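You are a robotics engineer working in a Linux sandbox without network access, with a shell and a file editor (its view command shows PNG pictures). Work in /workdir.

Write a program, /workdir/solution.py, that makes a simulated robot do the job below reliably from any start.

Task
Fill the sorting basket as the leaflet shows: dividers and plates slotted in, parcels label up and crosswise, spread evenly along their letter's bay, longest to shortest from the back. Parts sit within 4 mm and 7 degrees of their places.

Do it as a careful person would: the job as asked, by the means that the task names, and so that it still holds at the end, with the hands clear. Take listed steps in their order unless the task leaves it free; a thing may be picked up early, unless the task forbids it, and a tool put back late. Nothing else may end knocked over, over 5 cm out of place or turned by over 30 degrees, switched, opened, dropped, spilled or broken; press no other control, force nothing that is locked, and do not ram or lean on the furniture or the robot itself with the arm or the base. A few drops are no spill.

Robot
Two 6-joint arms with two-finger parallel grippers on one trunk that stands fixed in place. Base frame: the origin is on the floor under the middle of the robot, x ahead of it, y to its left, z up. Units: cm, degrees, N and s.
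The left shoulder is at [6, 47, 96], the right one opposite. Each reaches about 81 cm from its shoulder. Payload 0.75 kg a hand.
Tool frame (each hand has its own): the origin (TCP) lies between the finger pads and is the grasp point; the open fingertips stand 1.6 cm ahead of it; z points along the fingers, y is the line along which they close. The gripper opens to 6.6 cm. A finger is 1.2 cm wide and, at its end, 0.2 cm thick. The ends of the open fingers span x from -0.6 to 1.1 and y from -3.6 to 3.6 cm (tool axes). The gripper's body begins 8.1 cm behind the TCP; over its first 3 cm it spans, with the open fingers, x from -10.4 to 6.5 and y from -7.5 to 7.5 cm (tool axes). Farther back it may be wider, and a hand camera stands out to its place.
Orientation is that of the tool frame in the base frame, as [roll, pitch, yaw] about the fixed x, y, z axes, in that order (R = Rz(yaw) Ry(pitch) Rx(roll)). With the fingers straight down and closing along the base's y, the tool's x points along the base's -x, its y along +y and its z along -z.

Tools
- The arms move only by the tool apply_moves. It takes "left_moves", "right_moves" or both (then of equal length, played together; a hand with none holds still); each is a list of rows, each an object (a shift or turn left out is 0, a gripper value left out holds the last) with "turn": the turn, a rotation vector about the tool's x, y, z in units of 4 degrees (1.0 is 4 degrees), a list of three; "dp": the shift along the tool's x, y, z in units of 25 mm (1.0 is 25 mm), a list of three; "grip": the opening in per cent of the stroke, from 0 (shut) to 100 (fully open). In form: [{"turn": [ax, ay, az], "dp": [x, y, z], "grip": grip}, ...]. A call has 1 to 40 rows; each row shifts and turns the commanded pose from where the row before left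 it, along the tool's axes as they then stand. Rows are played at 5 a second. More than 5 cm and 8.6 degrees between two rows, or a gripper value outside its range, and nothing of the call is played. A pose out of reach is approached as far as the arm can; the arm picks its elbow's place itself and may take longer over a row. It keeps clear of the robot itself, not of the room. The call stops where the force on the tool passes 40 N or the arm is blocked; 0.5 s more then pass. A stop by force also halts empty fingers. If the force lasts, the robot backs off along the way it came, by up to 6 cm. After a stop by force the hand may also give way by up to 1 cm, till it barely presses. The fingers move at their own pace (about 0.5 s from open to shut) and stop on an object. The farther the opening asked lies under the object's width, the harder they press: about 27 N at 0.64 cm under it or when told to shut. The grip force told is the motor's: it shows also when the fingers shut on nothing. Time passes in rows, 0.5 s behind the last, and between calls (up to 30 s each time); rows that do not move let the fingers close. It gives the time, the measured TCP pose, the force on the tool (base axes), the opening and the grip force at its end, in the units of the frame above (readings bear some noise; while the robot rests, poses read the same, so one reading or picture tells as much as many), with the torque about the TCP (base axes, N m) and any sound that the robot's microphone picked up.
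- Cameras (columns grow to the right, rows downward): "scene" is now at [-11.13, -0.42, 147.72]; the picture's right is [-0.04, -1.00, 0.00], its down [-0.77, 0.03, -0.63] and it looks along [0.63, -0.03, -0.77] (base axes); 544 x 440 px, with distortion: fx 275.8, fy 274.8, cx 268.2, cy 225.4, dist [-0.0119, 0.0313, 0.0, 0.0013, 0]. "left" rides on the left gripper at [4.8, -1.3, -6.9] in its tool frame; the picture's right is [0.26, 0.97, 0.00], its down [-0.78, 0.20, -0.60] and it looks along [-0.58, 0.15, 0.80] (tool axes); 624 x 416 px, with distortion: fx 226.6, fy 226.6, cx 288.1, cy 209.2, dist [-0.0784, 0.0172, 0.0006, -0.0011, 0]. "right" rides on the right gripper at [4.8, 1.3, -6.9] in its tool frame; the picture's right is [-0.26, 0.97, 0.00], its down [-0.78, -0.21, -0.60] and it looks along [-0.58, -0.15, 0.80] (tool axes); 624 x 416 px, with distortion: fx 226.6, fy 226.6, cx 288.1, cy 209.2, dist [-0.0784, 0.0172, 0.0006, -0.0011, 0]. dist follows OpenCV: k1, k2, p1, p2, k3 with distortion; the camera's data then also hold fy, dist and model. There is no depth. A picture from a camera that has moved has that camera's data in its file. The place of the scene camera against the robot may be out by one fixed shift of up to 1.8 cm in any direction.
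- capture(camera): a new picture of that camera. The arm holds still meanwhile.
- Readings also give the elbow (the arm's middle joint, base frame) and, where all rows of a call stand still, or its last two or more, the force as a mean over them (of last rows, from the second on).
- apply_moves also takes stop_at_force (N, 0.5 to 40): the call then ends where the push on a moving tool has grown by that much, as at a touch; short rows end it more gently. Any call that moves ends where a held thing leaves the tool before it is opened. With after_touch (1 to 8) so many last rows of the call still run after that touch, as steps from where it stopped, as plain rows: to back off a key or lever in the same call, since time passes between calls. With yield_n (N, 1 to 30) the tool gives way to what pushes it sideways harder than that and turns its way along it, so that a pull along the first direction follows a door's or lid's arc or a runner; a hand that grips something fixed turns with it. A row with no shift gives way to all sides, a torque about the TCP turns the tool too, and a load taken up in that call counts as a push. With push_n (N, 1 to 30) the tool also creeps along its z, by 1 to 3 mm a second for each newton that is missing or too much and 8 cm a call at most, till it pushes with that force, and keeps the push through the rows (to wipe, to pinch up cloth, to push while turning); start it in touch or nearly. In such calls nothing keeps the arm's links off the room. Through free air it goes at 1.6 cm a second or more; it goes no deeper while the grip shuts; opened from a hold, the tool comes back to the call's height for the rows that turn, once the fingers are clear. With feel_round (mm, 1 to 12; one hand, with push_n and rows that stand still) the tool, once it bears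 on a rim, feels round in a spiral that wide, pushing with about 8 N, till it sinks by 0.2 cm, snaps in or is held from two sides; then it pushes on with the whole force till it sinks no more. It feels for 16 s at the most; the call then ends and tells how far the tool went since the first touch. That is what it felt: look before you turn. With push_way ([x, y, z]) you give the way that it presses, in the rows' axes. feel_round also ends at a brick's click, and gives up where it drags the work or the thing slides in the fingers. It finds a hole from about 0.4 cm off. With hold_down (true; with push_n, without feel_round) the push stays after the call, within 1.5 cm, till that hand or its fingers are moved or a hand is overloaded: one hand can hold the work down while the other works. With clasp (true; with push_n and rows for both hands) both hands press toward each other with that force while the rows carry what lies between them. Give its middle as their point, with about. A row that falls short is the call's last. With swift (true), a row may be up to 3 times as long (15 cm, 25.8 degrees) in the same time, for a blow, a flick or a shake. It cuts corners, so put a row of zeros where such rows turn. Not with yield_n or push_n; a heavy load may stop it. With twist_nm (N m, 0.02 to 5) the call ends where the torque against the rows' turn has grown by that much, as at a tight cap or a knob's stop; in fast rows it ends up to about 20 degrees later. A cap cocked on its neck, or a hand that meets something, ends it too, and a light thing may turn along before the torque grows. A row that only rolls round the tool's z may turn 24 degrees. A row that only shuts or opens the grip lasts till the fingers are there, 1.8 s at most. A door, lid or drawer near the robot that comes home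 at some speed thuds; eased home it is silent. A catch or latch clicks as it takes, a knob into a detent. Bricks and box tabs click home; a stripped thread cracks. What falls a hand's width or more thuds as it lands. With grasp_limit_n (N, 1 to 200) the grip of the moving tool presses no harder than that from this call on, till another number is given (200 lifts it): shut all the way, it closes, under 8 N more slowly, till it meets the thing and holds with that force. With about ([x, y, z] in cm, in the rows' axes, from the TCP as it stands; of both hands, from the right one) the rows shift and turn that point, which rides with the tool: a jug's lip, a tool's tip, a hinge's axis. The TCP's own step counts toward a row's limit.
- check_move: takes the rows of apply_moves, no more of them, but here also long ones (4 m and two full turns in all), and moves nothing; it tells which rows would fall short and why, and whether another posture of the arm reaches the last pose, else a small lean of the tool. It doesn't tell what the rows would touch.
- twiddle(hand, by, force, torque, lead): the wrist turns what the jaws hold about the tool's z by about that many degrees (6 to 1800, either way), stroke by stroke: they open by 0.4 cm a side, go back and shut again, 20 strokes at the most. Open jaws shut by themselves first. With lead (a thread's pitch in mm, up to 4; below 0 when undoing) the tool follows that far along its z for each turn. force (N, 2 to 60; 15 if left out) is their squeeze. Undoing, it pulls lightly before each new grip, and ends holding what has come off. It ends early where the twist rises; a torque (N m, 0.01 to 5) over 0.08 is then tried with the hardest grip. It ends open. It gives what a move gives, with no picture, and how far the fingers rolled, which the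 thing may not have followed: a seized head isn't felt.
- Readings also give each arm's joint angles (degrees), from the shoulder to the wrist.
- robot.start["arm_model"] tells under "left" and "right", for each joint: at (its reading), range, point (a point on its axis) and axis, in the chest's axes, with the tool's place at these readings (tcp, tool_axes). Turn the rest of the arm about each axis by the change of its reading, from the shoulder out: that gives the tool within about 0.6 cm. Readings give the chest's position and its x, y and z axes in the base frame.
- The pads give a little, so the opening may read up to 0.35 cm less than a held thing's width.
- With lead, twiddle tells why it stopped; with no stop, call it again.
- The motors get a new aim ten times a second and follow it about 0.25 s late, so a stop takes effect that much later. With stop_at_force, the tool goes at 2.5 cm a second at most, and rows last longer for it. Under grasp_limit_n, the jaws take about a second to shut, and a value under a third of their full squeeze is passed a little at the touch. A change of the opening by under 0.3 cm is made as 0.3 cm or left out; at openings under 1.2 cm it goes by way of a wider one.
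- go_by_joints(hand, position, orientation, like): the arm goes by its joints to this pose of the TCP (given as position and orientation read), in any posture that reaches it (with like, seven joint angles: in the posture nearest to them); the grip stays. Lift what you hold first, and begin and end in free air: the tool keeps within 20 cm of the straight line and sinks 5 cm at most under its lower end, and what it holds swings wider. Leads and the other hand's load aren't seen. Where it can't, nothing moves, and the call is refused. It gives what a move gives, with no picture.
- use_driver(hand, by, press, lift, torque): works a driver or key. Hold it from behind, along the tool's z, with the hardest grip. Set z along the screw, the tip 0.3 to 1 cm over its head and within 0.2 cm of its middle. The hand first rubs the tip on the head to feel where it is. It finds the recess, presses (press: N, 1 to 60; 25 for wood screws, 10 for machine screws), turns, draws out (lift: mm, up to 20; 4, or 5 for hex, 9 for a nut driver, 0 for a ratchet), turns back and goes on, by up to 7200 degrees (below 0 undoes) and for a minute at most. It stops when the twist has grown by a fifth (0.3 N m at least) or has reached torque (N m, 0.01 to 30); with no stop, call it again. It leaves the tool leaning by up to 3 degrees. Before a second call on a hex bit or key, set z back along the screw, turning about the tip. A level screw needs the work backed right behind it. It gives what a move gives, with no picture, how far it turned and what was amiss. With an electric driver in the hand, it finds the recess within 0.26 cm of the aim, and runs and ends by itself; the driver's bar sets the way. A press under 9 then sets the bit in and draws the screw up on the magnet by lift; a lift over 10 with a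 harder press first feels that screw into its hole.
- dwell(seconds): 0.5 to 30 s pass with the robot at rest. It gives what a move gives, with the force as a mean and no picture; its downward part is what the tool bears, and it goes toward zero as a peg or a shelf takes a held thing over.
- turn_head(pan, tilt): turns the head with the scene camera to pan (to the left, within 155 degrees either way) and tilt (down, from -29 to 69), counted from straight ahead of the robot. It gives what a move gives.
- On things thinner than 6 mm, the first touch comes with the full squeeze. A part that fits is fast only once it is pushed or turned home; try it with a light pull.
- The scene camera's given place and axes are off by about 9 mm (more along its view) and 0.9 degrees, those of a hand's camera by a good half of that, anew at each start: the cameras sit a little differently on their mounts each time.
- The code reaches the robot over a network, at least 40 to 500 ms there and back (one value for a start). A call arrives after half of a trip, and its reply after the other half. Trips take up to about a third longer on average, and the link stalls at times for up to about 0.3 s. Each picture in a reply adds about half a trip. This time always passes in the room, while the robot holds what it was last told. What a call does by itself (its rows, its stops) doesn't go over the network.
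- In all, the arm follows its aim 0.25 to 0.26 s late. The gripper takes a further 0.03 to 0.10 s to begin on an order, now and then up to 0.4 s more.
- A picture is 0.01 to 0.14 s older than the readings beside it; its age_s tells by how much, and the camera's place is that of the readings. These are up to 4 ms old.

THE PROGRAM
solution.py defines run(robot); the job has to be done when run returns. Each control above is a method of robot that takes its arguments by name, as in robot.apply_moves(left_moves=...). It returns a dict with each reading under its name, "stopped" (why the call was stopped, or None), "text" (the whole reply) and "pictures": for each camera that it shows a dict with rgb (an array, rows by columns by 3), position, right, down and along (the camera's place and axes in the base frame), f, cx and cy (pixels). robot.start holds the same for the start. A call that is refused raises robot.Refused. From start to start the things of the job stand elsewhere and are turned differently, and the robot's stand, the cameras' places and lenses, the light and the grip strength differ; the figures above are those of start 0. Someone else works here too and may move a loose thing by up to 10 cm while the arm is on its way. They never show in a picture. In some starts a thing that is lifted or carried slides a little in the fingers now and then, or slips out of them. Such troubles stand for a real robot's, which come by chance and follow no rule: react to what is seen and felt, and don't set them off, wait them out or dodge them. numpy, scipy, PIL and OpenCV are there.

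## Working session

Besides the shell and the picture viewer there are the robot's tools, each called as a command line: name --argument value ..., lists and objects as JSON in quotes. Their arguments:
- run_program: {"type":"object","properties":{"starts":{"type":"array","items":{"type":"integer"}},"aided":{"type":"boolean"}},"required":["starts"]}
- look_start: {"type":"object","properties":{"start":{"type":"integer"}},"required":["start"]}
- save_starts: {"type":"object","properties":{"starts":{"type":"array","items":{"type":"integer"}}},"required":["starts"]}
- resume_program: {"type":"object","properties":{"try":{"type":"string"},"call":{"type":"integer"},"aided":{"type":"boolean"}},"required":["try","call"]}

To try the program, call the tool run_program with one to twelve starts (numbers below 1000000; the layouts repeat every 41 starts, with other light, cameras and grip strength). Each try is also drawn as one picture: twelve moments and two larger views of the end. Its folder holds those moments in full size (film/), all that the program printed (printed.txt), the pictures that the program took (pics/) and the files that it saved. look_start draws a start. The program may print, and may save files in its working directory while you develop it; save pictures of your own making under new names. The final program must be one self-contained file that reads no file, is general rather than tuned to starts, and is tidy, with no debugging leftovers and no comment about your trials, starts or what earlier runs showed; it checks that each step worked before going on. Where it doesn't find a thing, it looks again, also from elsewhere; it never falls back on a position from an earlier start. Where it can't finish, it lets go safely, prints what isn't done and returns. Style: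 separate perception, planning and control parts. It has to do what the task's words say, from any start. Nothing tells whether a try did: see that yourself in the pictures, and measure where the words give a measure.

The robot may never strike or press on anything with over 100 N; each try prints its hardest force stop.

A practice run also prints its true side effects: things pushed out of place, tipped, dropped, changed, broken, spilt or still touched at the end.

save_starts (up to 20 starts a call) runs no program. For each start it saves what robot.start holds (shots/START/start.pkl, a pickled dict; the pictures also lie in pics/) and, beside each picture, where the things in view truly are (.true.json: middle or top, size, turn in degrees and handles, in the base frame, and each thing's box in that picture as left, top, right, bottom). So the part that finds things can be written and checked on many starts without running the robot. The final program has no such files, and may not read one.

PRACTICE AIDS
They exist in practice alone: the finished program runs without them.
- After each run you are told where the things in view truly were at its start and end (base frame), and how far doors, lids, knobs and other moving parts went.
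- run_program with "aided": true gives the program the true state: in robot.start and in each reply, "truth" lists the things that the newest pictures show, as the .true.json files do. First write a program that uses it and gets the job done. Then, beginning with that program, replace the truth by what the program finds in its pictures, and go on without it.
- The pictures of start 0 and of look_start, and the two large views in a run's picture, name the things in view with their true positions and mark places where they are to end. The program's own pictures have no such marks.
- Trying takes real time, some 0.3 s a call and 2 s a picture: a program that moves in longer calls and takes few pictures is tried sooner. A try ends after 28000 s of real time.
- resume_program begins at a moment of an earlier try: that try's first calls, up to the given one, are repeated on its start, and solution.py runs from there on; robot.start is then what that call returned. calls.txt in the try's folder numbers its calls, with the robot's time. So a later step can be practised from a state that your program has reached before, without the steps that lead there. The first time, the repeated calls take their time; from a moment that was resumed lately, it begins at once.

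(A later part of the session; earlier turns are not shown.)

```bash
cd /workdir && cat src/10_geometry.py src/20_robot.py src/30_kit.py
```

```text
"""Fill the sorting basket as its leaflet shows.

Lengths are in cm and angles in degrees. A pose is a 4 x 4 matrix, and most helpers also take stacks of poses.
The file has five parts: geometry and models, perception, planning, control, and the job itself.
"""
import collections
import contextlib
import copy
import functools
import itertools
from dataclasses import dataclass, field

import cv2
import numpy as np
from scipy import ndimage
from scipy.optimize import least_squares, linear_sum_assignment
from scipy.spatial import cKDTree
from scipy.spatial.transform import Rotation


class Trouble(Exception):
    """A step could not be done as planned."""


# ======================================================================================================================
# Geometry
# ======================================================================================================================

def shift(x=0.0, y=0.0, z=0.0):
    """The pose that only shifts."""
    x, y, z = np.broadcast_arrays(x, y, z)
    out = np.tile(np.eye(4), x.shape + (1, 1))
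    out[..., :3, 3] = np.stack([x, y, z], axis=-1)
    return out


def turn(axis, angle):
    """The pose that only turns, about the axis 'x', 'y' or 'z'."""
    angle = np.radians(angle)
    i, j = {"x": (1, 2), "y": (2, 0), "z": (0, 1)}[axis]
    out = np.tile(np.eye(4), np.shape(angle) + (1, 1))
    out[..., i, i] = out[..., j, j] = np.cos(angle)
    out[..., j, i] = np.sin(angle)
    out[..., i, j] = -np.sin(angle)
    return out


def make_pose(rotation, position):
    out = np.eye(4)
    out[:3, :3], out[:3, 3] = rotation, position
    return out


def flat_pose(x, y, z, yaw):
    return shift(x, y, z) @ turn("z", yaw)


def from_vector(vector):
    """The pose of a shift and a rotation vector."""
    return make_pose(Rotation.from_rotvec(vector[3:], degrees=True).as_matrix(), vector[:3])


def to_vector(pose):
    return np.r_[pose[:3, 3], Rotation.from_matrix(pose[:3, :3]).as_rotvec(degrees=True)]


def inverse(pose):
    out = np.zeros_like(pose)
    out[..., :3, :3] = np.swapaxes(pose[..., :3, :3], -1, -2)
    out[..., :3, 3:] = -out[..., :3, :3] @ pose[..., :3, 3:]
    out[..., 3, 3] = 1
    return out


def apply(pose, points):
    return np.asarray(points) @ np.swapaxes(pose[..., :3, :3], -1, -2) + pose[..., None, :3, 3]


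def yaw_of(pose):
    return np.degrees(np.arctan2(pose[..., 1, 0], pose[..., 0, 0]))


def levelled(pose, z):
    """The level pose at a height that has the place and the heading of a pose."""
    return flat_pose(*pose[:2, 3], z, yaw_of(pose))


def wrap(angle, period=360.0):
    return (angle + period / 2) % period - period / 2


def unit(vector):
    return vector / np.linalg.norm(vector, axis=-1, keepdims=True)


def difference(a, b):
    """How far two poses lie apart, as a length and an angle."""
    vector = to_vector(inverse(a) @ b)
    return np.linalg.norm(vector[:3]), np.linalg.norm(vector[3:])


def alike(a, b, length, angle):
    return all(np.less_equal(difference(a, b), (length, angle)))


def blend(a, b, step=0.5, angle=3.0):
    """Poses along the straight way from a to b, without a."""
    length, swing = difference(a, b)
    count = int(max(length / step, swing / angle)) + 1
    vector = to_vector(inverse(a) @ b)
    return np.array([a @ from_vector(vector * k / count) for k in range(1, count + 1)])


def grid(*axes):
    """All combinations of the values on the axes, as one array for each axis."""
    return [values.ravel() for values in np.meshgrid(*axes, indexing="ij")]


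def box_edges(low, high, spacing):
    """Points on the edges of a box."""
    points = np.column_stack(grid(*[np.linspace(a, b, int(np.ceil((b - a) / spacing)) + 1) for a, b in zip(low, high)]))
    return points[(np.isclose(points, low) | np.isclose(points, high)).sum(axis=1) >= 2]


def box_corners(half):
    return np.column_stack(grid((-1, 1), (-1, 1), (-1, 1))) * half


def box_distance(points, low, high):
    """The distance of points from a box, below zero inside it."""
    beyond = np.maximum(low - points, points - high)
    return np.linalg.norm(np.maximum(beyond, 0), axis=-1) + np.minimum(beyond.max(axis=-1), 0)


# ======================================================================================================================
# Model of the robot
# ======================================================================================================================

HANDS = ("left", "right")
SIDE = {"left": 1, "right": -1}
SHOULDER = {hand: np.array([6.0, 47.0 * SIDE[hand], 96.0]) for hand in HANDS}
ELBOW_OFFSET, UPPER_ARM, FOREARM, WRIST_TO_TCP = 5.96, 30.0, 30.0, 19.98
JOINT_LOW = np.array([-100.0, -95.0, 27.0, -130.0, 12.0, -170.0])
JOINT_HIGH = np.array([100.0, 66.0, 160.0, 130.0, 120.0, 170.0])
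JOINT_LEVER = np.array([1.0, 1.0, 0.6, 0.35, 0.35, 0.15])  # cm that the hand moves for one degree, roughly
LINK_MASSES = ((0.8, 1.6, 21.0), (0.79, 0.0, 10.6), (0.32, 0.0, 25.2), (0.41, 0.0, 4.6), (0.7, -2.0, 9.5))  # kg, x, z
PLATFORM_FRONT, PLATFORM_TOP = 20.0, 84.0

FULL_OPENING, FINGERTIP = 6.6, 1.6
# Cross-sections of a finger: z, least x, greatest x, and how far its outside lies beyond half the opening.
FINGER = np.array([(-7.4, -2.6, 2.6, 3.1), (-5.0, -2.6, 2.6, 2.7), (-4.0, -2.3, 2.3, 2.55), (-3.0, -2.1, 2.0, 2.15),
                   (-2.0, -1.8, 1.9, 1.75), (-1.0, -1.3, 1.6, 1.35), (0.0, -0.75, 1.25, 0.85), (1.0, -0.5, 0.85, 0.4),
                   (1.6, -0.35, 0.7, 0.15)])
# The corners of a finger's front end as its camera sees them: x, how far beyond half the opening, z.
FINGER_END = np.array([(0.8, 0.03, 1.6), (0.8, 0.18, 1.6), (-0.23, 0.03, 1.6),
                       (1.48, 0.45, -2.0), (1.48, 2.0, -2.0), (-1.58, 0.45, -2.0)])


def other(hand):
    return HANDS[1 - HANDS.index(hand)]


def read_tool(reply, hand):
    """The tool pose as the robot reads it."""
    rotation = Rotation.from_euler("xyz", reply[hand + "_orientation"], degrees=True)
    return make_pose(rotation.as_matrix(), reply[hand + "_position"])


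def link_frames(hand, joints):
    """The frames of the six links, each with its origin on its joint."""
    q, sign = np.moveaxis(np.asarray(joints, float), -1, 0), -SIDE[hand]
    steps = (shift(*SHOULDER[hand]) @ turn("z", sign * q[0]), turn("y", q[1]),
             shift(ELBOW_OFFSET, 0, UPPER_ARM) @ turn("y", q[2]), shift(z=FOREARM) @ turn("z", sign * q[3]),
             turn("y", q[4]), turn("z", sign * q[5]))
    return list(itertools.accumulate(steps, np.matmul))


def tool_pose(hand, joints):
    return link_frames(hand, joints)[-1] @ shift(z=WRIST_TO_TCP)


def solve_joints(hand, tool, excess=0.001):
    """The joint angles for a tool pose, with the elbow up; not a number where it is out of reach by the excess."""
    wrist = tool[..., :3, 3] - WRIST_TO_TCP * tool[..., :3, 2] - SHOULDER[hand]
    upper, bend = np.hypot(ELBOW_OFFSET, UPPER_ARM), np.arctan2(ELBOW_OFFSET, UPPER_ARM)
    cosine = ((wrist ** 2).sum(axis=-1) - upper ** 2 - FOREARM ** 2) / (2 * upper * FOREARM)
    elbow = np.arccos(np.where(abs(cosine) < 1 + excess, np.clip(cosine, -1, 1), np.nan))
    waist = np.arctan2(wrist[..., 1], wrist[..., 0])
    shoulder = (np.arctan2(np.hypot(wrist[..., 0], wrist[..., 1]), wrist[..., 2]) - bend
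                - np.arctan2(FOREARM * np.sin(elbow), upper + FOREARM * np.cos(elbow)))
    rest = inverse(turn("z", np.degrees(waist)) @ turn("y", np.degrees(shoulder + elbow + bend))) @ tool
    sign = -SIDE[hand]
    return np.degrees(np.stack([sign * waist, shoulder, elbow + bend,
                                sign * np.arctan2(rest[..., 1, 2], rest[..., 0, 2]),
                                np.arccos(np.clip(rest[..., 2, 2], -1, 1)),
                                sign * np.arctan2(rest[..., 2, 1], -rest[..., 2, 0])], axis=-1))


class ArmModel:
    """How an arm truly stands for what it reads, given the errors of its joints, base, gripper and camera mount."""

    DOUBT = np.array([[2.0] * 6, [0.3] * 5 + [0.01], [0.15] * 3 + [0.5] * 3, [0.5, 0.5, 1.0] + [0.5] * 3])

    def __init__(self, hand, told_mount, errors=np.zeros((4, 6))):
        self.hand, self.told_mount, self.errors = hand, told_mount, errors
        self.base = shift(*SHOULDER[hand]) @ from_vector(errors[1]) @ shift(*-SHOULDER[hand])
        self.gripper, self.mount = from_vector(errors[2]), told_mount @ from_vector(errors[3])

    def tool(self, reading):
        return self.base @ tool_pose(self.hand, reading + self.errors[0]) @ self.gripper

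    def joints(self, reading):
        """The joint angles at which a faultless arm has its tool where this one has."""
        return reading + wrap(solve_joints(self.hand, self.tool(reading), np.inf) - reading)

    def reading(self, joints):
        tool = inverse(self.base) @ tool_pose(self.hand, joints) @ inverse(self.gripper)
        return joints + wrap(solve_joints(self.hand, tool, np.inf) - self.errors[0] - joints)


def joint_room(joints):
    """The degrees left to the nearest end of a joint's working range, far below zero for a pose out of reach."""
    return np.nan_to_num(np.minimum(joints - JOINT_LOW, JOINT_HIGH - joints).min(axis=-1), nan=-99.0)


def gravity_moments(hand, joints):
    """The moment of the arm's weight about each joint, in kg cm."""
    frames, sign = link_frames(hand, joints), -SIDE[hand]
    moments = np.zeros(np.shape(joints))
    for link, (mass, x, z) in enumerate(LINK_MASSES, start=1):
        centre = (frames[link] @ [x, 0, z, 1])[..., :3]
        for joint in range(link + 1):
            axis = frames[joint][..., :3, 1] if joint in (1, 2, 4) else sign * frames[joint][..., :3, 2]
            moments[..., joint] += mass * (np.cross(centre - frames[joint][..., :3, 3], [0, 0, -1]) * axis).sum(-1)
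    return moments


def body_boxes(hand):
    """Boxes round the gripper's rail, camera, camera stalk, motor, rear housing and wrist, in the tool frame."""
    near, far = sorted((-0.3 * SIDE[hand], -2.7 * SIDE[hand]))
    return np.array([[(-2.1, -7.7, -9.8), (2.1, 7.7, -7.4)], [(4.2, near, -9.3), (6.4, far, -7.2)],
                     [(1.0, near, -11.0), (5.5, far, -8.6)], [(-6.0, -2.3, -13.7), (1.5, 2.3, -9.0)],
                     [(-11.5, -2.3, -13.7), (-6.0, 2.3, -9.7)], [(-2.8, -2.8, -23.0), (2.8, 2.8, -13.7)]])


def finger_section(z):
    return [np.interp(z, FINGER[:, 0], FINGER[:, k]) for k in (1, 2, 3)]


def finger_points(opening):
    """Points on the edges of both fingers, for one opening or for many."""
    z = np.r_[np.arange(-7.4, 0, 0.8), np.arange(0, FINGERTIP + 0.1, 0.4)]
    low, high, outside = finger_section(z)
    edges = ((low, 0 * z), (high, 0 * z), (low, outside), (high, outside), ((low + high) / 2, outside))
    points = np.vstack([np.column_stack([x, y, z]) for x, y in edges])
    points = points + np.multiply.outer(opening, [[0, 0.5, 0]])
    return np.concatenate([points, points * [1, -1, 1]], axis=-2)


BODY_POINTS = {hand: np.vstack([box_edges(low, high, 0.8 if high[2] > -13 else 2.0) for low, high in body_boxes(hand)])
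               for hand in HANDS}


def gripper_points(hand, opening):
    fingers = finger_points(opening)
    body = np.broadcast_to(BODY_POINTS[hand], fingers.shape[:-2] + BODY_POINTS[hand].shape)
    return np.concatenate([fingers, body], axis=-2)


def gripper_distance(hand, points, narrowest, widest):
    """The distance of points in the tool frame from a gripper whose fingers move between two openings."""
    x, y, z = np.moveaxis(points, -1, 0)
    low, high, outside = finger_section(z)
    beyond = np.stack([np.maximum(low - x, x - high), np.maximum(narrowest / 2 - abs(y), abs(y) - widest / 2 - outside),
                       np.maximum(FINGER[0, 0] - z, z - FINGERTIP)])
    distance = 0.93 * np.linalg.norm(np.maximum(beyond, 0), axis=0)
    for box in body_boxes(hand):
        distance = np.minimum(distance, box_distance(points, *box))
    return distance


# ======================================================================================================================
# Model of the kit
#
# The basket frame lies on the middle of the basket's floor, with x to its back and y to its left. The frame of a part
# lies in its middle: x along its length, y across it, z up, so that a parcel's letter stands upright toward +y.
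# ======================================================================================================================

TABLE_TOP, BOARD_TOP, BASKET_FLOOR = 75.0, 75.8, 76.2
BOARD_HALF, LIP_HALF, BASKET_ON_BOARD = np.array([19.0, 44.0]), np.array([0.5, 44.0, 1.5]), 1.2
LEAFLET_FOOT, LEAFLET_SIDE, LEAFLET_SLOPE, LEAFLET_TOP = 23.0, 8.0, 1.8, 103.0  # from the middle of the board
TABLE_FRONT, TABLE_SIDE = -20.5, 58.0  # from the middle of the board
FLOOR_HALF, RIM_HALF, RIM_TOP = np.array([12.3, 16.3]), np.array([15.7, 19.6]), 10.7
RIM_PINCH, RIM_WIDTH = (-14.9, 0.0, 9.7), 1.4
SLOT_Y, RIB_TOP = 5.57, 5.75
POCKET_X, POCKET_TOP, POCKET_FLOOR = 15.03, 12.4, 10.85
BAY_Y = {"A": 11.17, "B": 0.0, "C": -11.17}
HOLE_STEP = np.array([0.78, 0.39])
# The strokes of the letters, for a height of 1.
LETTERS = {"A": [[(-0.36, -0.5), (0, 0.5), (0.36, -0.5)], [(-0.24, -0.16), (0.24, -0.16)]],
           "B": [[(0.12, 0.03), (0.27, 0.22), (0.15, 0.48), (-0.37, 0.5), (-0.39, -0.47), (0.05, -0.52), (0.29, -0.39),
                  (0.33, -0.14), (0.12, 0.03), (-0.38, 0.03)]],
           "C": [[(0.3, 0.34), (0.08, 0.48), (-0.24, 0.36), (-0.36, 0.05), (-0.24, -0.4), (-0.03, -0.49), (0.15, -0.48),
                  (0.29, -0.36)]]}


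@dataclass(eq=False)
class Part:
    name: str
    kind: str
    size: np.ndarray
    place: np.ndarray  # in the basket frame
    letter: str = ""


def divider(name, y):
    return Part(name, "divider", np.array([27.2, 0.4, 7.8]), flat_pose(0, y, 3.9, 0))


def plate(letter):
    place = flat_pose(POCKET_X, BAY_Y[letter], POCKET_FLOOR + 2.75, -90)
    return Part(f"plate {letter}", "plate", np.array([4.0, 0.4, 5.5]), place, letter)


def parcel(name, letter, x, *size):
    return Part(f"{name} parcel", "parcel", np.array(size), flat_pose(x, BAY_Y[letter], size[2] / 2, -90), letter)


# What the leaflet shows, in the order of its steps.
DIVIDERS = [divider("left divider", SLOT_Y), divider("right divider", -SLOT_Y)]
PLATES = [plate("A"), plate("B"), plate("C")]
PARCELS = [parcel("thick", "A", 8.68, 8.9, 4.9, 4.0), parcel("flat", "A", 1.68, 7.7, 4.1, 1.9),
           parcel("tiny", "A", -9.48, 4.7, 2.9, 1.8), parcel("roll", "A", -4.3, 6.5, 3.0, 2.4),
           parcel("long", "B", 7.9, 9.1, 4.5, 3.0), parcel("short", "B", -0.03, 6.9, 3.9, 2.6),
           parcel("slim", "B", -7.9, 5.5, 2.9, 2.0), parcel("wide", "C", 7.98, 8.5, 5.3, 2.6),
           parcel("square", "C", -0.12, 6.1, 4.9, 3.2), parcel("stubby", "C", -8.03, 4.9, 3.3, 2.8)]
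PARTS = DIVIDERS + PLATES + PARCELS


FLIPS = np.array([np.eye(4), turn("z", 180), turn("x", 180), turn("y", 180)])  # a box looks the same after these


def turned_like(pose, model):
    """Of the two ways round in which a divider or a plate looks the same, the one that is nearer to a model."""
    return pose if pose[:3, 0] @ model[:3, 0] > 0 else pose @ FLIPS[1]


def is_hole(index):
    """Whether the basket's floor has a hole at these (row, half column) numbers; its middle has a blank patch."""
    row, column = np.moveaxis(index, -1, 0)
    blank = (row >= -2) & (row <= 3) & (column >= -12) & (column <= 14)
    return (abs(row) <= 14) & (abs(column) <= 38) & ((row + column) % 2 == 0) & ~blank


def basket_height(x, y):
    """The height of the basket over its floor at places in its frame, and not a number beside it."""
    corner = 1.5
    beyond = np.hypot(np.maximum(abs(x) - FLOOR_HALF[0] + corner, 0), np.maximum(abs(y) - FLOOR_HALF[1] + corner, 0))
    height = np.interp(beyond - corner, [0, 1.7, 2.0, 3.45], [0, 8.9, RIM_TOP, RIM_TOP], right=np.nan)
    height = np.where((abs(x) < 5.4) & (height > 10), 11.3, height)
    height = np.where((abs(x) > 11.6) & (abs(abs(y) - SLOT_Y) < 0.5), np.maximum(height, RIB_TOP), height)
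    pocket = (abs(x - POCKET_X) < 0.6) & (abs(wrap(y, BAY_Y["A"])) < 2.35) & (abs(y) < 15)
    return np.where(pocket, POCKET_TOP, height)


def rounded_outline(half, radius, z):
    """Points round a level rectangle with round corners."""
    angle = np.radians(np.linspace(0, 90, 4))
    quarter = np.column_stack([half[0] - radius + radius * np.cos(angle), half[1] - radius + radius * np.sin(angle)])
    flat = np.vstack([quarter * signs for signs in ((1, 1), (-1, 1), (-1, -1), (1, -1))])
    return np.column_stack([flat, np.full(len(flat), z)])


BASKET_SHAPE = np.vstack([rounded_outline(RIM_HALF, 4.0, RIM_TOP - 0.2), rounded_outline(FLOOR_HALF + 0.2, 1.5, -0.4)])


def shape_of(part):
    """Points whose hull is the part."""
    half = part.size / 2
    if part.kind == "parcel":
        return np.vstack([rounded_outline(half - inset, 0.45 - inset, sign * (half[2] - drop))
                          for inset, drop in ((0.0, 0.45), (0.13, 0.13), (0.4, 0.0)) for sign in (-1, 1)])
    corners = box_corners(half)
    if part.kind == "divider":
        corners[corners[:, 2] < 0, 0] *= 0.89
    return corners


def label_of(parcel):
    """Half the size of a parcel's label, and the height of its letter."""
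    half = np.array([min(4.08, parcel.size[0] - 1.9), parcel.size[1] - 0.65]) / 2
    return half, min(2.15, 1.44 * half[1])


def stand_of(part, pose):
    """The wooden stand that holds a divider or a plate at first, as a pose and half its size."""
    half = np.array([11.0, 1.1, 1.0]) if part.kind == "divider" else np.array([2.5, 1.0, 0.7])
    return levelled(pose, BOARD_TOP + half[2]), half
```

```bash
cd /workdir && cat src/35_world.py src/40_views.py
```

```text
class World:
    """What is known of the room: where the basket stands and where each part lies."""

    def __init__(self, basket):
        self.home = self.basket = basket
        self.poses = {}  # of the parts that are at rest
        self.last_seen = {}  # the points at which parts went missing
        self.stands = []  # each as a pose and half its size

    @property
    def board(self):
        return self.home @ shift(-BASKET_ON_BOARD, 0, BOARD_TOP - BASKET_FLOOR)

    def target(self, part):
        return self.basket @ part.place

    def in_basket(self, pose):
        return (abs((inverse(self.basket) @ pose)[:2, 3]) < RIM_HALF).all()

    def move_basket(self, basket):
        """The basket has moved with all that is in it."""
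        for part, pose in self.poses.items():
            if self.in_basket(pose):
                self.poses[part] = basket @ inverse(self.basket) @ pose
        self.basket = basket

    def forget(self, part):
        self.last_seen[part] = self.poses.pop(part)[:3, 3]

    def settle(self, part, pose):
        """Enters a measured pose. A slot holds a divider or a plate more exactly than pictures can tell."""
        slots = [self.target(each) for each in PARTS if each.kind == part.kind != "parcel"]
        self.poses[part] = next((slot for slot in slots if alike(turned_like(pose, slot), slot, 0.45, 5.0)), pose)

    def add_stands(self):
        self.stands = [stand_of(part, pose) for part, pose in self.poses.items()
                       if part.kind != "parcel" and pose[2, 2] > 0.7]

    def sort_dividers(self):
        """The dividers are alike, so the one that lies farther to the left is taken for the left one."""
        poses = [self.poses.pop(part) for part in DIVIDERS if part in self.poses]
        self.poses.update(zip(DIVIDERS, sorted(poses, key=lambda pose: -pose[1, 3])))

    def with_basket(self, basket):
        """The world as it would be with the basket at another place."""
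        world = copy.copy(self)
        world.poses = dict(self.poses)
        world.move_basket(basket)
        return world

    @staticmethod
    def _local(frame, places):
        return np.moveaxis((places[..., :2] - frame[:2, 3]) @ frame[:2, :2], -1, 0)

    def ground(self, places):
        """The height of the table, the board or the basket's floor at these places."""
        height = np.full(places.shape[:-1], TABLE_TOP)
        for frame, half in ((self.board, BOARD_HALF), (self.basket, FLOOR_HALF)):
            x, y = self._local(frame, places)
            height = np.where((abs(x) < half[0]) & (abs(y) < half[1]), frame[2, 3], height)
        return height

    def on_table(self, places):
        x, y = self._local(self.board, places)
        return (x > TABLE_FRONT) & (abs(y) < TABLE_SIDE) & ((x < LEAFLET_FOOT) | (y < LEAFLET_SIDE))

    def fixtures(self, places):
        """The height of the basket's walls, the leaflet and the robot's own stand, and 0 elsewhere."""
        wall = np.nan_to_num(basket_height(*self._local(self.basket, places)))
        x, y = self._local(self.board, places)
        leaflet = np.minimum(TABLE_TOP + (x - LEAFLET_FOOT) * LEAFLET_SLOPE, LEAFLET_TOP)
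        shoulder = np.hypot(places[..., 0] - SHOULDER["left"][0], abs(places[..., 1]) - SHOULDER["left"][1])
        return np.max([(wall > 0) * (BASKET_FLOOR + wall), (x > LEAFLET_FOOT) * (y > LEAFLET_SIDE) * leaflet,
                       (places[..., 0] < PLATFORM_FRONT) * PLATFORM_TOP, (shoulder < 11) * 104.0], axis=0)

    def is_free(self, point, without=()):
        return all(box_distance(apply(inverse(pose), [point]), -part.size / 2, part.size / 2) > 0.5
                   for part, pose in self.poses.items() if part not in without)

    def in_place(self, part, length, angle):
        return part in self.poses and alike(self.poses[part], self.target(part), length, angle)

    def boxes(self, without=None):
        """The board's lip, the stands and the parts at rest, each as a pose and half its size."""
        lip = (self.board @ shift(BOARD_HALF[0], 0, LIP_HALF[2]), LIP_HALF)
        return [lip] + self.stands + [(pose, part.size / 2) for part, pose in self.poses.items() if part is not without]


class Relief:
    """The room as a map of heights."""

    CELL, CORNER, CELLS = 0.25, np.array([5.0, -72.0]), np.array([400, 576])

    def __init__(self, world, without=None, sink_ground=0.0):
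        places = self.CORNER + self.CELL * (np.moveaxis(np.indices(self.CELLS), 0, -1) + 0.5)
        self.heights = np.maximum(world.ground(places) - sink_ground, world.fixtures(places)).astype(np.float32)
        for pose, half in world.boxes(without):
            corners = apply(pose, box_corners(half))
            cells = (corners[:, 1::-1] - self.CORNER[::-1]) / self.CELL - 0.5
            top = cv2.fillConvexPoly(np.zeros_like(self.heights), cv2.convexHull(np.round(8 * cells).astype(np.int32)),
                                     float(corners[:, 2].max()), shift=3)
            self.heights = np.maximum(self.heights, top)

    def at(self, points):
        cells = np.clip(((points[..., :2] - self.CORNER) / self.CELL).astype(int), 0, self.CELLS - 1)
        return self.heights[cells[..., 0], cells[..., 1]]


# ======================================================================================================================
# Perception: pictures and outlines
# ======================================================================================================================

class View:
    """A picture together with the pose of the camera that took it."""

    def __init__(self, picture, hand=None, opening=0.0):
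        self.rgb = np.asarray(picture["rgb"])
        self.focal = np.array([picture["f"], picture.get("fy", picture["f"])])
        self.middle = np.array([picture["cx"], picture["cy"]])
        self.lens = np.asarray(picture.get("dist", np.zeros(5)), float)
        axes = Rotation.from_matrix(np.column_stack([picture["right"], picture["down"], picture["along"]]))
        self.told_pose = self.pose = make_pose(axes.as_matrix(), picture["position"])
        self.hand, self.opening = hand, opening
        self.tool = self.joints = None
        self.board_tint = None  # how the board looks to this camera
        self.free = np.ones(self.rgb.shape[:2], np.uint8)

    @property
    def matrix(self):
        return np.array([[self.focal[0], 0, self.middle[0]], [0, self.focal[1], self.middle[1]], [0, 0, 1]])

    def flatten(self, points):
        """Where points of the room fall in an ideal camera of focal length 1."""
        local = apply(inverse(self.pose), points)
        return local[..., :2] / np.maximum(local[..., 2:], 1e-3)

    def project(self, points):
        x, y = np.moveaxis(np.clip(self.flatten(points), -5, 5), -1, 0)
        k1, k2, p1, p2, k3 = self.lens
        r2 = np.minimum(x * x + y * y, 4.0)
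        gain = 1 + r2 * (k1 + r2 * (k2 + r2 * k3))
        bent = np.stack([x * gain + 2 * p1 * x * y + p2 * (r2 + 2 * x * x),
                         y * gain + 2 * p2 * x * y + p1 * (r2 + 2 * y * y)], axis=-1)
        return bent * self.focal + self.middle

    def on_level(self, pixels, z):
        """Where the rays through these pixels meet a level plane."""
        flat = cv2.undistortPointsIter(np.asarray(pixels, float).reshape(-1, 1, 2), self.matrix, self.lens, None, None,
                                       (cv2.TERM_CRITERIA_COUNT, 20, 0))[:, 0]
        rays = np.column_stack([flat, np.ones(len(flat))]) @ self.pose[:3, :3].T
        return self.pose[:3, 3] + rays * ((z - self.pose[2, 3]) / np.minimum(rays[:, 2], -1e-3))[:, None]

    def cover(self, points, margin=0):
        """The pixels that the hull of these points covers."""
        mask = np.zeros(self.free.shape, np.uint8)
        ahead = points[apply(inverse(self.pose), points)[:, 2] > 0.3]
        if len(ahead) > 2:
            hull = cv2.convexHull(np.round(self.project(ahead) * 8).astype(np.int32))
            cv2.fillConvexPoly(mask, hull, 1, shift=3)
            if margin:
                cv2.polylines(mask, [hull], True, 1, thickness=2 * margin, shift=3)
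        return mask

    def mask_fingers(self):
        points = finger_points(self.opening)
        self.free = np.ones_like(self.free)
        for finger in np.split(points, 2):
            self.free[self.cover(apply(self.tool, finger), margin=5) > 0] = 0

    def unmasked(self):
        view = copy.copy(self)
        view.free = np.ones_like(self.free)
        return view

    def down_to(self, level, relief):
        """This view without the pixels whose rays meet something known before they come down to a level."""
        height, width = self.free.shape
        ends = self.on_level(np.column_stack(grid(np.arange(1, height, 3), np.arange(1, width, 3))[::-1]), level)
        shares = np.arange(0.05, 13, 0.35)[:, None, None] / max(self.pose[2, 3] - level, 1.0)
        rays = ends + shares.clip(0, 1) * (self.pose[:3, 3] - ends)
        clear = (relief.at(rays) < rays[..., 2]).all(axis=0).reshape((height + 1) // 3, -1).astype(np.uint8)
        view = copy.copy(self)
        view.free = self.free & cv2.resize(clear, (width, height), interpolation=cv2.INTER_NEAREST)
        return view


def sample(image, pixels):
    """The values of a one-channel image at these pixels, and 0 outside it."""
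    flat = pixels.reshape(-1, 2)
    values = ndimage.map_coordinates(image, (flat[:, 1], flat[:, 0]), order=1, output=np.float32)
    return values.reshape(pixels.shape[:-1])


@functools.lru_cache(maxsize=60)
def smoothed(view, sigma):
    return cv2.GaussianBlur(view.rgb.astype(np.float32), (0, 0), sigma)


def redness(view, sigma=0.8):
    """About 1 on the basket and 0 on everything else."""
    red, green, blue = cv2.split(smoothed(view, sigma))
    return np.clip(((red - green) / (red + green + 8) - 0.12) / 0.16, 0, 1) * (blue < red)


def outline_samples(view, points, count):
    """Points of the room that lie evenly round the outline of a hull, with the outward directions in the picture."""
    flat = view.flatten(points)
    order = cv2.convexHull((flat * 1000).astype(np.float32), returnPoints=False)[:, 0]
    order = np.r_[order, order[0]]
    along = np.r_[0, np.cumsum(np.linalg.norm(np.diff(flat[order], axis=0), axis=1) + 1e-9)]
    stations = (np.arange(count) + 0.5) / count * along[-1]
    here, ahead = (np.column_stack([np.interp(stations + lead, along, axis) for axis in points[order].T])
                   for lead in (0, along[-1] * 1e-4))
    tangent = unit(view.project(ahead) - view.project(here) + 1e-12)
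    return here, np.column_stack([tangent[:, 1], -tangent[:, 0]])


def find_edges(view, evidence, points, reach, count):
    """Looks across a hull's outline for the step in the evidence. Gives points, normals, edge pixels and contrasts."""
    here, normals = outline_samples(view, points, count)
    pixels = view.project(here)
    scale = view.focal[0] / np.linalg.norm(here - view.pose[:3, 3], axis=1)
    offsets = np.maximum(reach * scale, 3.0)[:, None] * np.linspace(-1, 1, 25)
    lines = pixels[:, None] + offsets[..., None] * normals[:, None]
    seen = sample(view.free, lines) > 0.99
    values = np.where(seen, sample(evidence, lines) - 0.5, 0)
    step = np.argmax(np.cumsum(values, axis=1) - 0.002 * abs(np.arange(25) - 12), axis=1).clip(0, 23)
    rows, inside = np.arange(count), np.arange(25) <= step[:, None]
    before, after = values[rows, step], values[rows, step + 1]
    share = np.clip(before / np.maximum(before - after, 1e-6), 0, 1)
    found = offsets[rows, step] + share * (offsets[:, 1] - offsets[:, 0])
    contrast = np.minimum((values * inside).sum(1) / (step + 1), -(values * ~inside).sum(1) / (24 - step)) * 2
    visible = seen[:, 8:17].all(axis=1)
    contrast = np.where(seen[rows, step] & seen[rows, step + 1] & (step > 0) & (step < 23), contrast.clip(0, 1), 0)
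    return here[visible], normals[visible], (pixels + found[:, None] * normals)[visible], contrast[visible]


@dataclass
class Fit:
    pose: np.ndarray
    score: float  # 1 for a perfect match
    seen: float  # the share that is visible


def refine(misfit, pose, doubt, frame, stages):
    """Moves a pose until its misfit is least, stage by stage. Gives the pose and the last gaps and weights.

    The doubt tells how far it may plausibly shift along and turn about the axes of the frame. For a stack of poses the
    misfit gives the gaps of each, in units beyond which a gap is an outlier, and the weights of the gaps.
    """
    centre = make_pose(frame[:3, :3], pose[:3, 3])
    doubt, change = np.asarray(doubt, float), np.zeros(6)
    nudge = np.diag(np.minimum(1.0, np.repeat([0.02, 0.3], 3) / doubt))

    def moved(vector):
        return centre @ from_vector(vector * doubt) @ inverse(centre) @ pose

    for stage in stages:
        gaps, weights = misfit(np.array([moved(change + vector) for vector in (np.zeros(6), *nudge)]), stage)
        slope, step = (gaps[0] - gaps[1:]).T / np.diag(nudge), np.zeros(6)
        for _ in range(4):
            robust = weights / (1 + (gaps[0] - slope @ step) ** 2)
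            step = np.linalg.solve((slope.T * robust) @ slope + np.eye(6), (slope.T * robust) @ gaps[0] - change)
        change = change + step
    return moved(change), gaps[0] - slope @ step, weights


def fit_outline(views, evidences, shape, pose, doubt, reaches=(1.0, 0.6, 0.4, 0.3, 0.3), frame=np.eye(4), count=60,
                lowest=0.0):
    """Moves a convex shape until its outline, from the lowest level up, lies on the evidence's edges in all views."""
    def misfit(poses, reach):
        gaps, weights = [], []
        for view, evidence in zip(views, evidences):
            found = find_edges(view, evidence, apply(poses[0], shape), reach, count)
            here, normals, edges, contrast = (each[found[0][:, 2] > lowest] for each in found)
            size = np.linalg.norm(here - view.pose[:3, 3], axis=1) / view.focal[0]
            gap = ((edges - view.project(apply(poses @ inverse(poses[0]), here))) * normals).sum(axis=-1) * size
            gaps.append(gap / (0.4 * reach))
            weights.append(contrast * (0.2 * reach) ** 2 / (0.12 ** 2 + size ** 2))
        return np.hstack(gaps), np.concatenate(weights)

    pose, gaps, weights = refine(misfit, pose, doubt, frame, reaches)
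    whole = sum((outline_samples(view, apply(pose, shape), count)[0][:, 2] > lowest).sum() for view in views)
    on_edge = (weights > 0) * np.exp(-(gaps * 0.4 * reaches[-1] / 0.2) ** 2)
    return Fit(pose, on_edge.mean() if len(gaps) else 0.0, len(gaps) / max(whole, 1))
```

```bash
cd /workdir && cat src/42_basket.py
```

```text
# ======================================================================================================================
# Perception: the basket, and the calibration that its floor of holes gives
# ======================================================================================================================

def spot_basket(view):
    """The rough pose of the basket in a picture of the whole table, or None."""
    mask = cv2.morphologyEx((redness(view) > 0.5).astype(np.uint8), cv2.MORPH_CLOSE, np.ones((3, 3), np.uint8))
    labels, count = ndimage.label(cv2.morphologyEx(mask, cv2.MORPH_OPEN, np.ones((5, 5), np.uint8)))
    if not count:
        return None
    pixels = np.argwhere(labels == 1 + np.argmax(np.bincount(labels.ravel())[1:]))[:, ::-1]
    x, y, _ = view.on_level(pixels, BASKET_FLOOR + 5).mean(axis=0)
    evidence = cv2.GaussianBlur(cv2.morphologyEx(mask, cv2.MORPH_CLOSE, np.ones((7, 7))).astype(np.float32), (0, 0), 1)
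    fits = [fit_outline([view], [evidence], BASKET_SHAPE, flat_pose(x, y, BASKET_FLOOR, yaw), (5, 5, 1, 1, 1, 20),
                        reaches=(6, 5, 4, 3, 2, 2)) for yaw in (0, -25, 25)]
    best = max(fits, key=lambda fit: fit.score)
    return levelled(best.pose, BASKET_FLOOR) if best.score > 0.12 else None


def find_holes(view):
    """The pixels of small dark spots on red, and how spot-like each pixel is."""
    red = view.rgb[..., 0].astype(np.float32)
    wide = cv2.GaussianBlur(red, (0, 0), 2.5)
    spot = (wide - cv2.GaussianBlur(red, (0, 0), 0.9)) / (wide + 5)
    peaks = (spot == ndimage.maximum_filter(spot, 3)) & (spot > 0.025) & (redness(view, 3.0) > 0.4)
    y, x = np.array(np.nonzero(peaks[2:-2, 2:-2])) + 2
    dx, dy = (spot[y, x + 1] - spot[y, x - 1]) / 2, (spot[y + 1, x] - spot[y - 1, x]) / 2
    xx, yy = spot[y, x + 1] + spot[y, x - 1] - 2 * spot[y, x], spot[y + 1, x] + spot[y - 1, x] - 2 * spot[y, x]
    xy = (spot[y + 1, x + 1] + spot[y - 1, x - 1] - spot[y + 1, x - 1] - spot[y - 1, x + 1]) / 4
    det = np.maximum(xx * yy - xy ** 2, 1e-12)
    is_round = det > 0.12 * (xx + yy) ** 2
    return np.column_stack([x - (yy * dx - xy * dy) / det, y - (xx * dy - xy * dx) / det])[is_round], spot


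def grow_lattice(places):
    """Numbers the points that form the floor's lattice, from its densest spot outward. Gives numbers and points."""
    tree = cKDTree(places)
    spacing, neighbours = tree.query(places, 7)
    regular = np.nonzero((spacing[:, 1] > 0.62) & (spacing[:, 6] < 1.15))[0]
    if len(regular) < 8:
        return None
    seed = regular[np.argmax(cKDTree(places[regular]).query_ball_point(places[regular], 2.5, return_length=True))]
    near = regular[np.linalg.norm(places[regular] - places[seed], axis=1) < 2.5]
    links = (places[neighbours[near, 1:]] - places[near, None]) @ [1, 1j]
    yaw = np.degrees(np.angle(-np.exp(6j * np.angle(links)).sum())) / 6
    numbers = np.column_stack(grid(np.arange(-29, 30), np.arange(-77, 78)))
    numbers = numbers[numbers.sum(axis=1) % 2 == 0]
    ideal = numbers * HOLE_STEP
    expected = places[seed] + ideal @ turn("z", yaw)[:2, :2].T
    for radius, slack in ((1.7, 0.3), (3, 0.2), (4.5, 0.12), (7, 0.12), (10, 0.12), (14, 0.12), (20, 0.12), (40, 0.12),
                          (40, 0.1)):
        gap, nearest = tree.query(expected)
        matched = (gap < slack) & (np.linalg.norm(ideal, axis=1) < radius)
        if matched.sum() < 8:
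            return None
        if radius < 4:
            rows = np.column_stack([ideal, np.ones(len(ideal))])
            expected = rows @ np.linalg.lstsq(rows[matched], places[nearest[matched]], rcond=None)[0]
        else:
            warp = cv2.findHomography(ideal[matched], places[nearest[matched]], 0)[0]
            if warp is None:
                return None
            expected = cv2.perspectiveTransform(ideal[None], warp)[0]
    return numbers, expected, matched, nearest, places[seed]


@dataclass
class FloorSighting:
    view: View
    camera: np.ndarray  # the camera's pose in the basket frame
    middle: np.ndarray  # of the holes that were seen
    holes: int
    certain: bool  # whether no other numbering of the holes fits nearly as well

    @property
    def patch(self):
        """The pose of the floor at the middle of the holes."""
        return self.view.pose @ inverse(self.camera) @ shift(*self.middle)

    @property
    def basket(self):
        return levelled(self.patch, BASKET_FLOOR) @ shift(*-self.middle)

    def shows(self, basket):
        off = to_vector(inverse(basket @ shift(*self.middle)) @ self.patch)
        return np.hypot(*off[:2]) < 0.3 and (abs(off[2:]) < (0.6, 4.0, 4.0, 1.5)).all()


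def sight_floor(view, basket, doubt):
    """Finds the camera's pose over the basket from the holes in its floor, or None. The basket's pose is a guess."""
    pixels, spot = find_holes(view)
    if len(pixels) < 40:
        return None
    places = apply(inverse(basket), view.on_level(pixels, BASKET_FLOOR))[:, :2]
    near = (abs(places) < FLOOR_HALF + doubt).all(axis=1)
    pixels, places = pixels[near], places[near]
    lattice = grow_lattice(places) if len(places) > 40 else None
    if lattice is None:
        return None
    numbers, expected, matched, nearest, seed = lattice
    # A lattice place beside a hole that shows plain red lies in the blank patch or beyond the last row.
    beside = ~matched & (cKDTree(expected[matched]).query(expected)[0] < 1.0)
    at = view.project(apply(basket, np.column_stack([expected, np.zeros(len(expected))])))
    plain = beside & (sample(redness(view, 2.0), at) > 0.9) & (abs(sample(spot, at)) < 0.012)
    steps = np.ceil(doubt / HOLE_STEP).astype(int) + 2
    shifts = np.column_stack(grid(*[np.arange(-n, n + 1) for n in steps])) + np.round(seed / HOLE_STEP).astype(int)
    shifts = shifts[shifts.sum(axis=1) % 2 == 0]
    scores = (is_hole(numbers[matched] + shifts[:, None]).sum(axis=1) - is_hole(numbers[plain] + shifts[:, None]).sum(1)
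              - 2 * np.linalg.norm(shifts * HOLE_STEP - seed, axis=1) / doubt)
    second, best = np.argsort(scores)[-2:]
    used = matched & is_hole(numbers + shifts[best])
    holes = np.column_stack([(numbers[used] + shifts[best]) * HOLE_STEP, np.zeros(used.sum())])
    if len(holes) < 40:
        return None
    guess = inverse(view.pose) @ basket
    _, spin, offset = cv2.solvePnP(holes, pixels[nearest[used]], view.matrix, view.lens,
                                   cv2.Rodrigues(guess[:3, :3])[0], guess[:3, 3:].copy(), useExtrinsicGuess=True)
    camera = inverse(make_pose(cv2.Rodrigues(spin)[0], offset[:, 0]))
    return FloorSighting(view, camera, holes.mean(axis=0), len(holes), scores[best] > scores[second] + 4)


def sight_fingers(views):
    """Points on the ends of the fingers in the tool frame, with normals and pixels of the edges that are seen there."""
    view, found = views[-1].unmasked(), []
    reddest = np.max([smoothed(each, 0.6) @ [1, -1, 0] for each in views], axis=0).astype(np.float32)
    finger, floor = np.percentile(reddest[views[-1].free == 0], 40), np.median(reddest[views[-1].free > 0])
    never_red = np.clip((floor - reddest) / (floor - finger), 0, 1)
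    for side in (1, -1):
        corners = apply(view.tool, (FINGER_END + [0, view.opening / 2, 0]) * [1, side, 1])
        here, normals, edges, contrast = find_edges(view, never_red, corners, 0.5, 60)
        here = apply(inverse(view.tool), here)
        found.append(np.hstack([here, normals, edges])[(contrast > 0.4) & (here[:, 2] > -1.0)])
    return view, *np.split(np.vstack(found), [3, 5], axis=1)


class Calibration:
    """The models of both arms, fitted to sightings of the basket's floor and of their own fingers."""

    def __init__(self, start):
        self.models = {hand: ArmModel(hand, inverse(read_tool(start, hand)) @ View(start["pictures"][hand]).pose)
                       for hand in HANDS}
        self.sightings, self.baskets, self.fingers = [], [], {}

    def _reading(self, view):
        return solve_joints(view.hand, view.told_pose @ inverse(self.models[view.hand].told_mount), np.inf)

    def correct(self, view):
        """Gives a hand camera's view its true pose."""
        model, reading = self.models[view.hand], self._reading(view)
        view.joints, view.tool = model.joints(reading), model.tool(reading)
        view.pose = view.tool @ model.mount
        view.mask_fingers()
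        return view

    def new_basket_place(self, guess):
        """The sightings that follow show the basket at another place."""
        self.baskets.append(np.r_[guess[:2, 3], yaw_of(guess)])

    def add(self, sighting):
        """Refits with one more sighting. Gives the basket's pose, or None if the sighting does not fit the rest."""
        self.sightings.append((sighting, len(self.baskets) - 1))
        basket = self._fit()
        if basket is None:
            self.sightings.pop()
        return basket

    def add_fingers(self, hand):
        """Refits with the fingers as the pictures of the floor show them. Gives the basket's pose, or None."""
        self.fingers[hand] = sight_fingers([self.correct(s.view) for s, _ in self.sightings if s.view.hand == hand])
        basket = self._fit()
        if basket is None:
            del self.fingers[hand]
        return basket

    def _finger_misfit(self, model):
        view, points, normals, edges = self.fingers[model.hand]
        gaps = ((edges - view.project(apply(view.pose @ inverse(model.mount), points))) * normals).sum(axis=1) / 1.5
        return gaps / np.sqrt(1 + abs(gaps))

    def _floor_misfit(self, hand):
        """A function that tells how badly a model of this arm and the basket's poses explain its sightings."""
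        mine = [(s, place) for s, place in self.sightings if s.view.hand == hand]
        if not mine:
            return lambda model, baskets: []
        sightings, places = zip(*mine)
        readings = np.array([self._reading(s.view) for s in sightings])
        middles = shift(*np.array([s.middle for s in sightings]).T)
        seen = inverse(np.array([s.camera for s in sightings])) @ middles
        tilt_doubt = np.array([[0.1 + 30 / s.holes] for s in sightings])

        def misfit(model, baskets):
            off = inverse(baskets[list(places)] @ middles) @ model.tool(readings) @ model.mount @ seen
            return np.hstack([off[:, :3, 3] / 0.06, np.degrees(off[:, [2, 0, 1], [1, 2, 0]]) / tilt_doubt]).ravel()

        return misfit

    def _fit(self):
        start = np.concatenate([(self.models[hand].errors / ArmModel.DOUBT).ravel() for hand in HANDS] + self.baskets)
        floor_misfit = {hand: self._floor_misfit(hand) for hand in HANDS}

        def unpack(values):
            errors, places = values[:48].reshape(2, 4, 6) * ArmModel.DOUBT, values[48:].reshape(-1, 3)
            return ({hand: ArmModel(hand, self.models[hand].told_mount, mine) for hand, mine in zip(HANDS, errors)},
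                    flat_pose(places[:, 0], places[:, 1], BASKET_FLOOR, places[:, 2]))

        def misfit(values):
            models, baskets = unpack(values)
            return np.concatenate([values[:48], (values[48:] - start[48:]) / 20]
                                  + [floor_misfit[hand](models[hand], baskets) for hand in HANDS]
                                  + [self._finger_misfit(models[hand]) for hand in self.fingers])

        result = least_squares(misfit, start, method="lm", ftol=1e-4)
        if abs(result.fun).max() > 5:
            return None
        self.models, baskets = unpack(result.x)
        self.baskets = list(result.x[48:].reshape(-1, 3))
        return baskets[-1]
```

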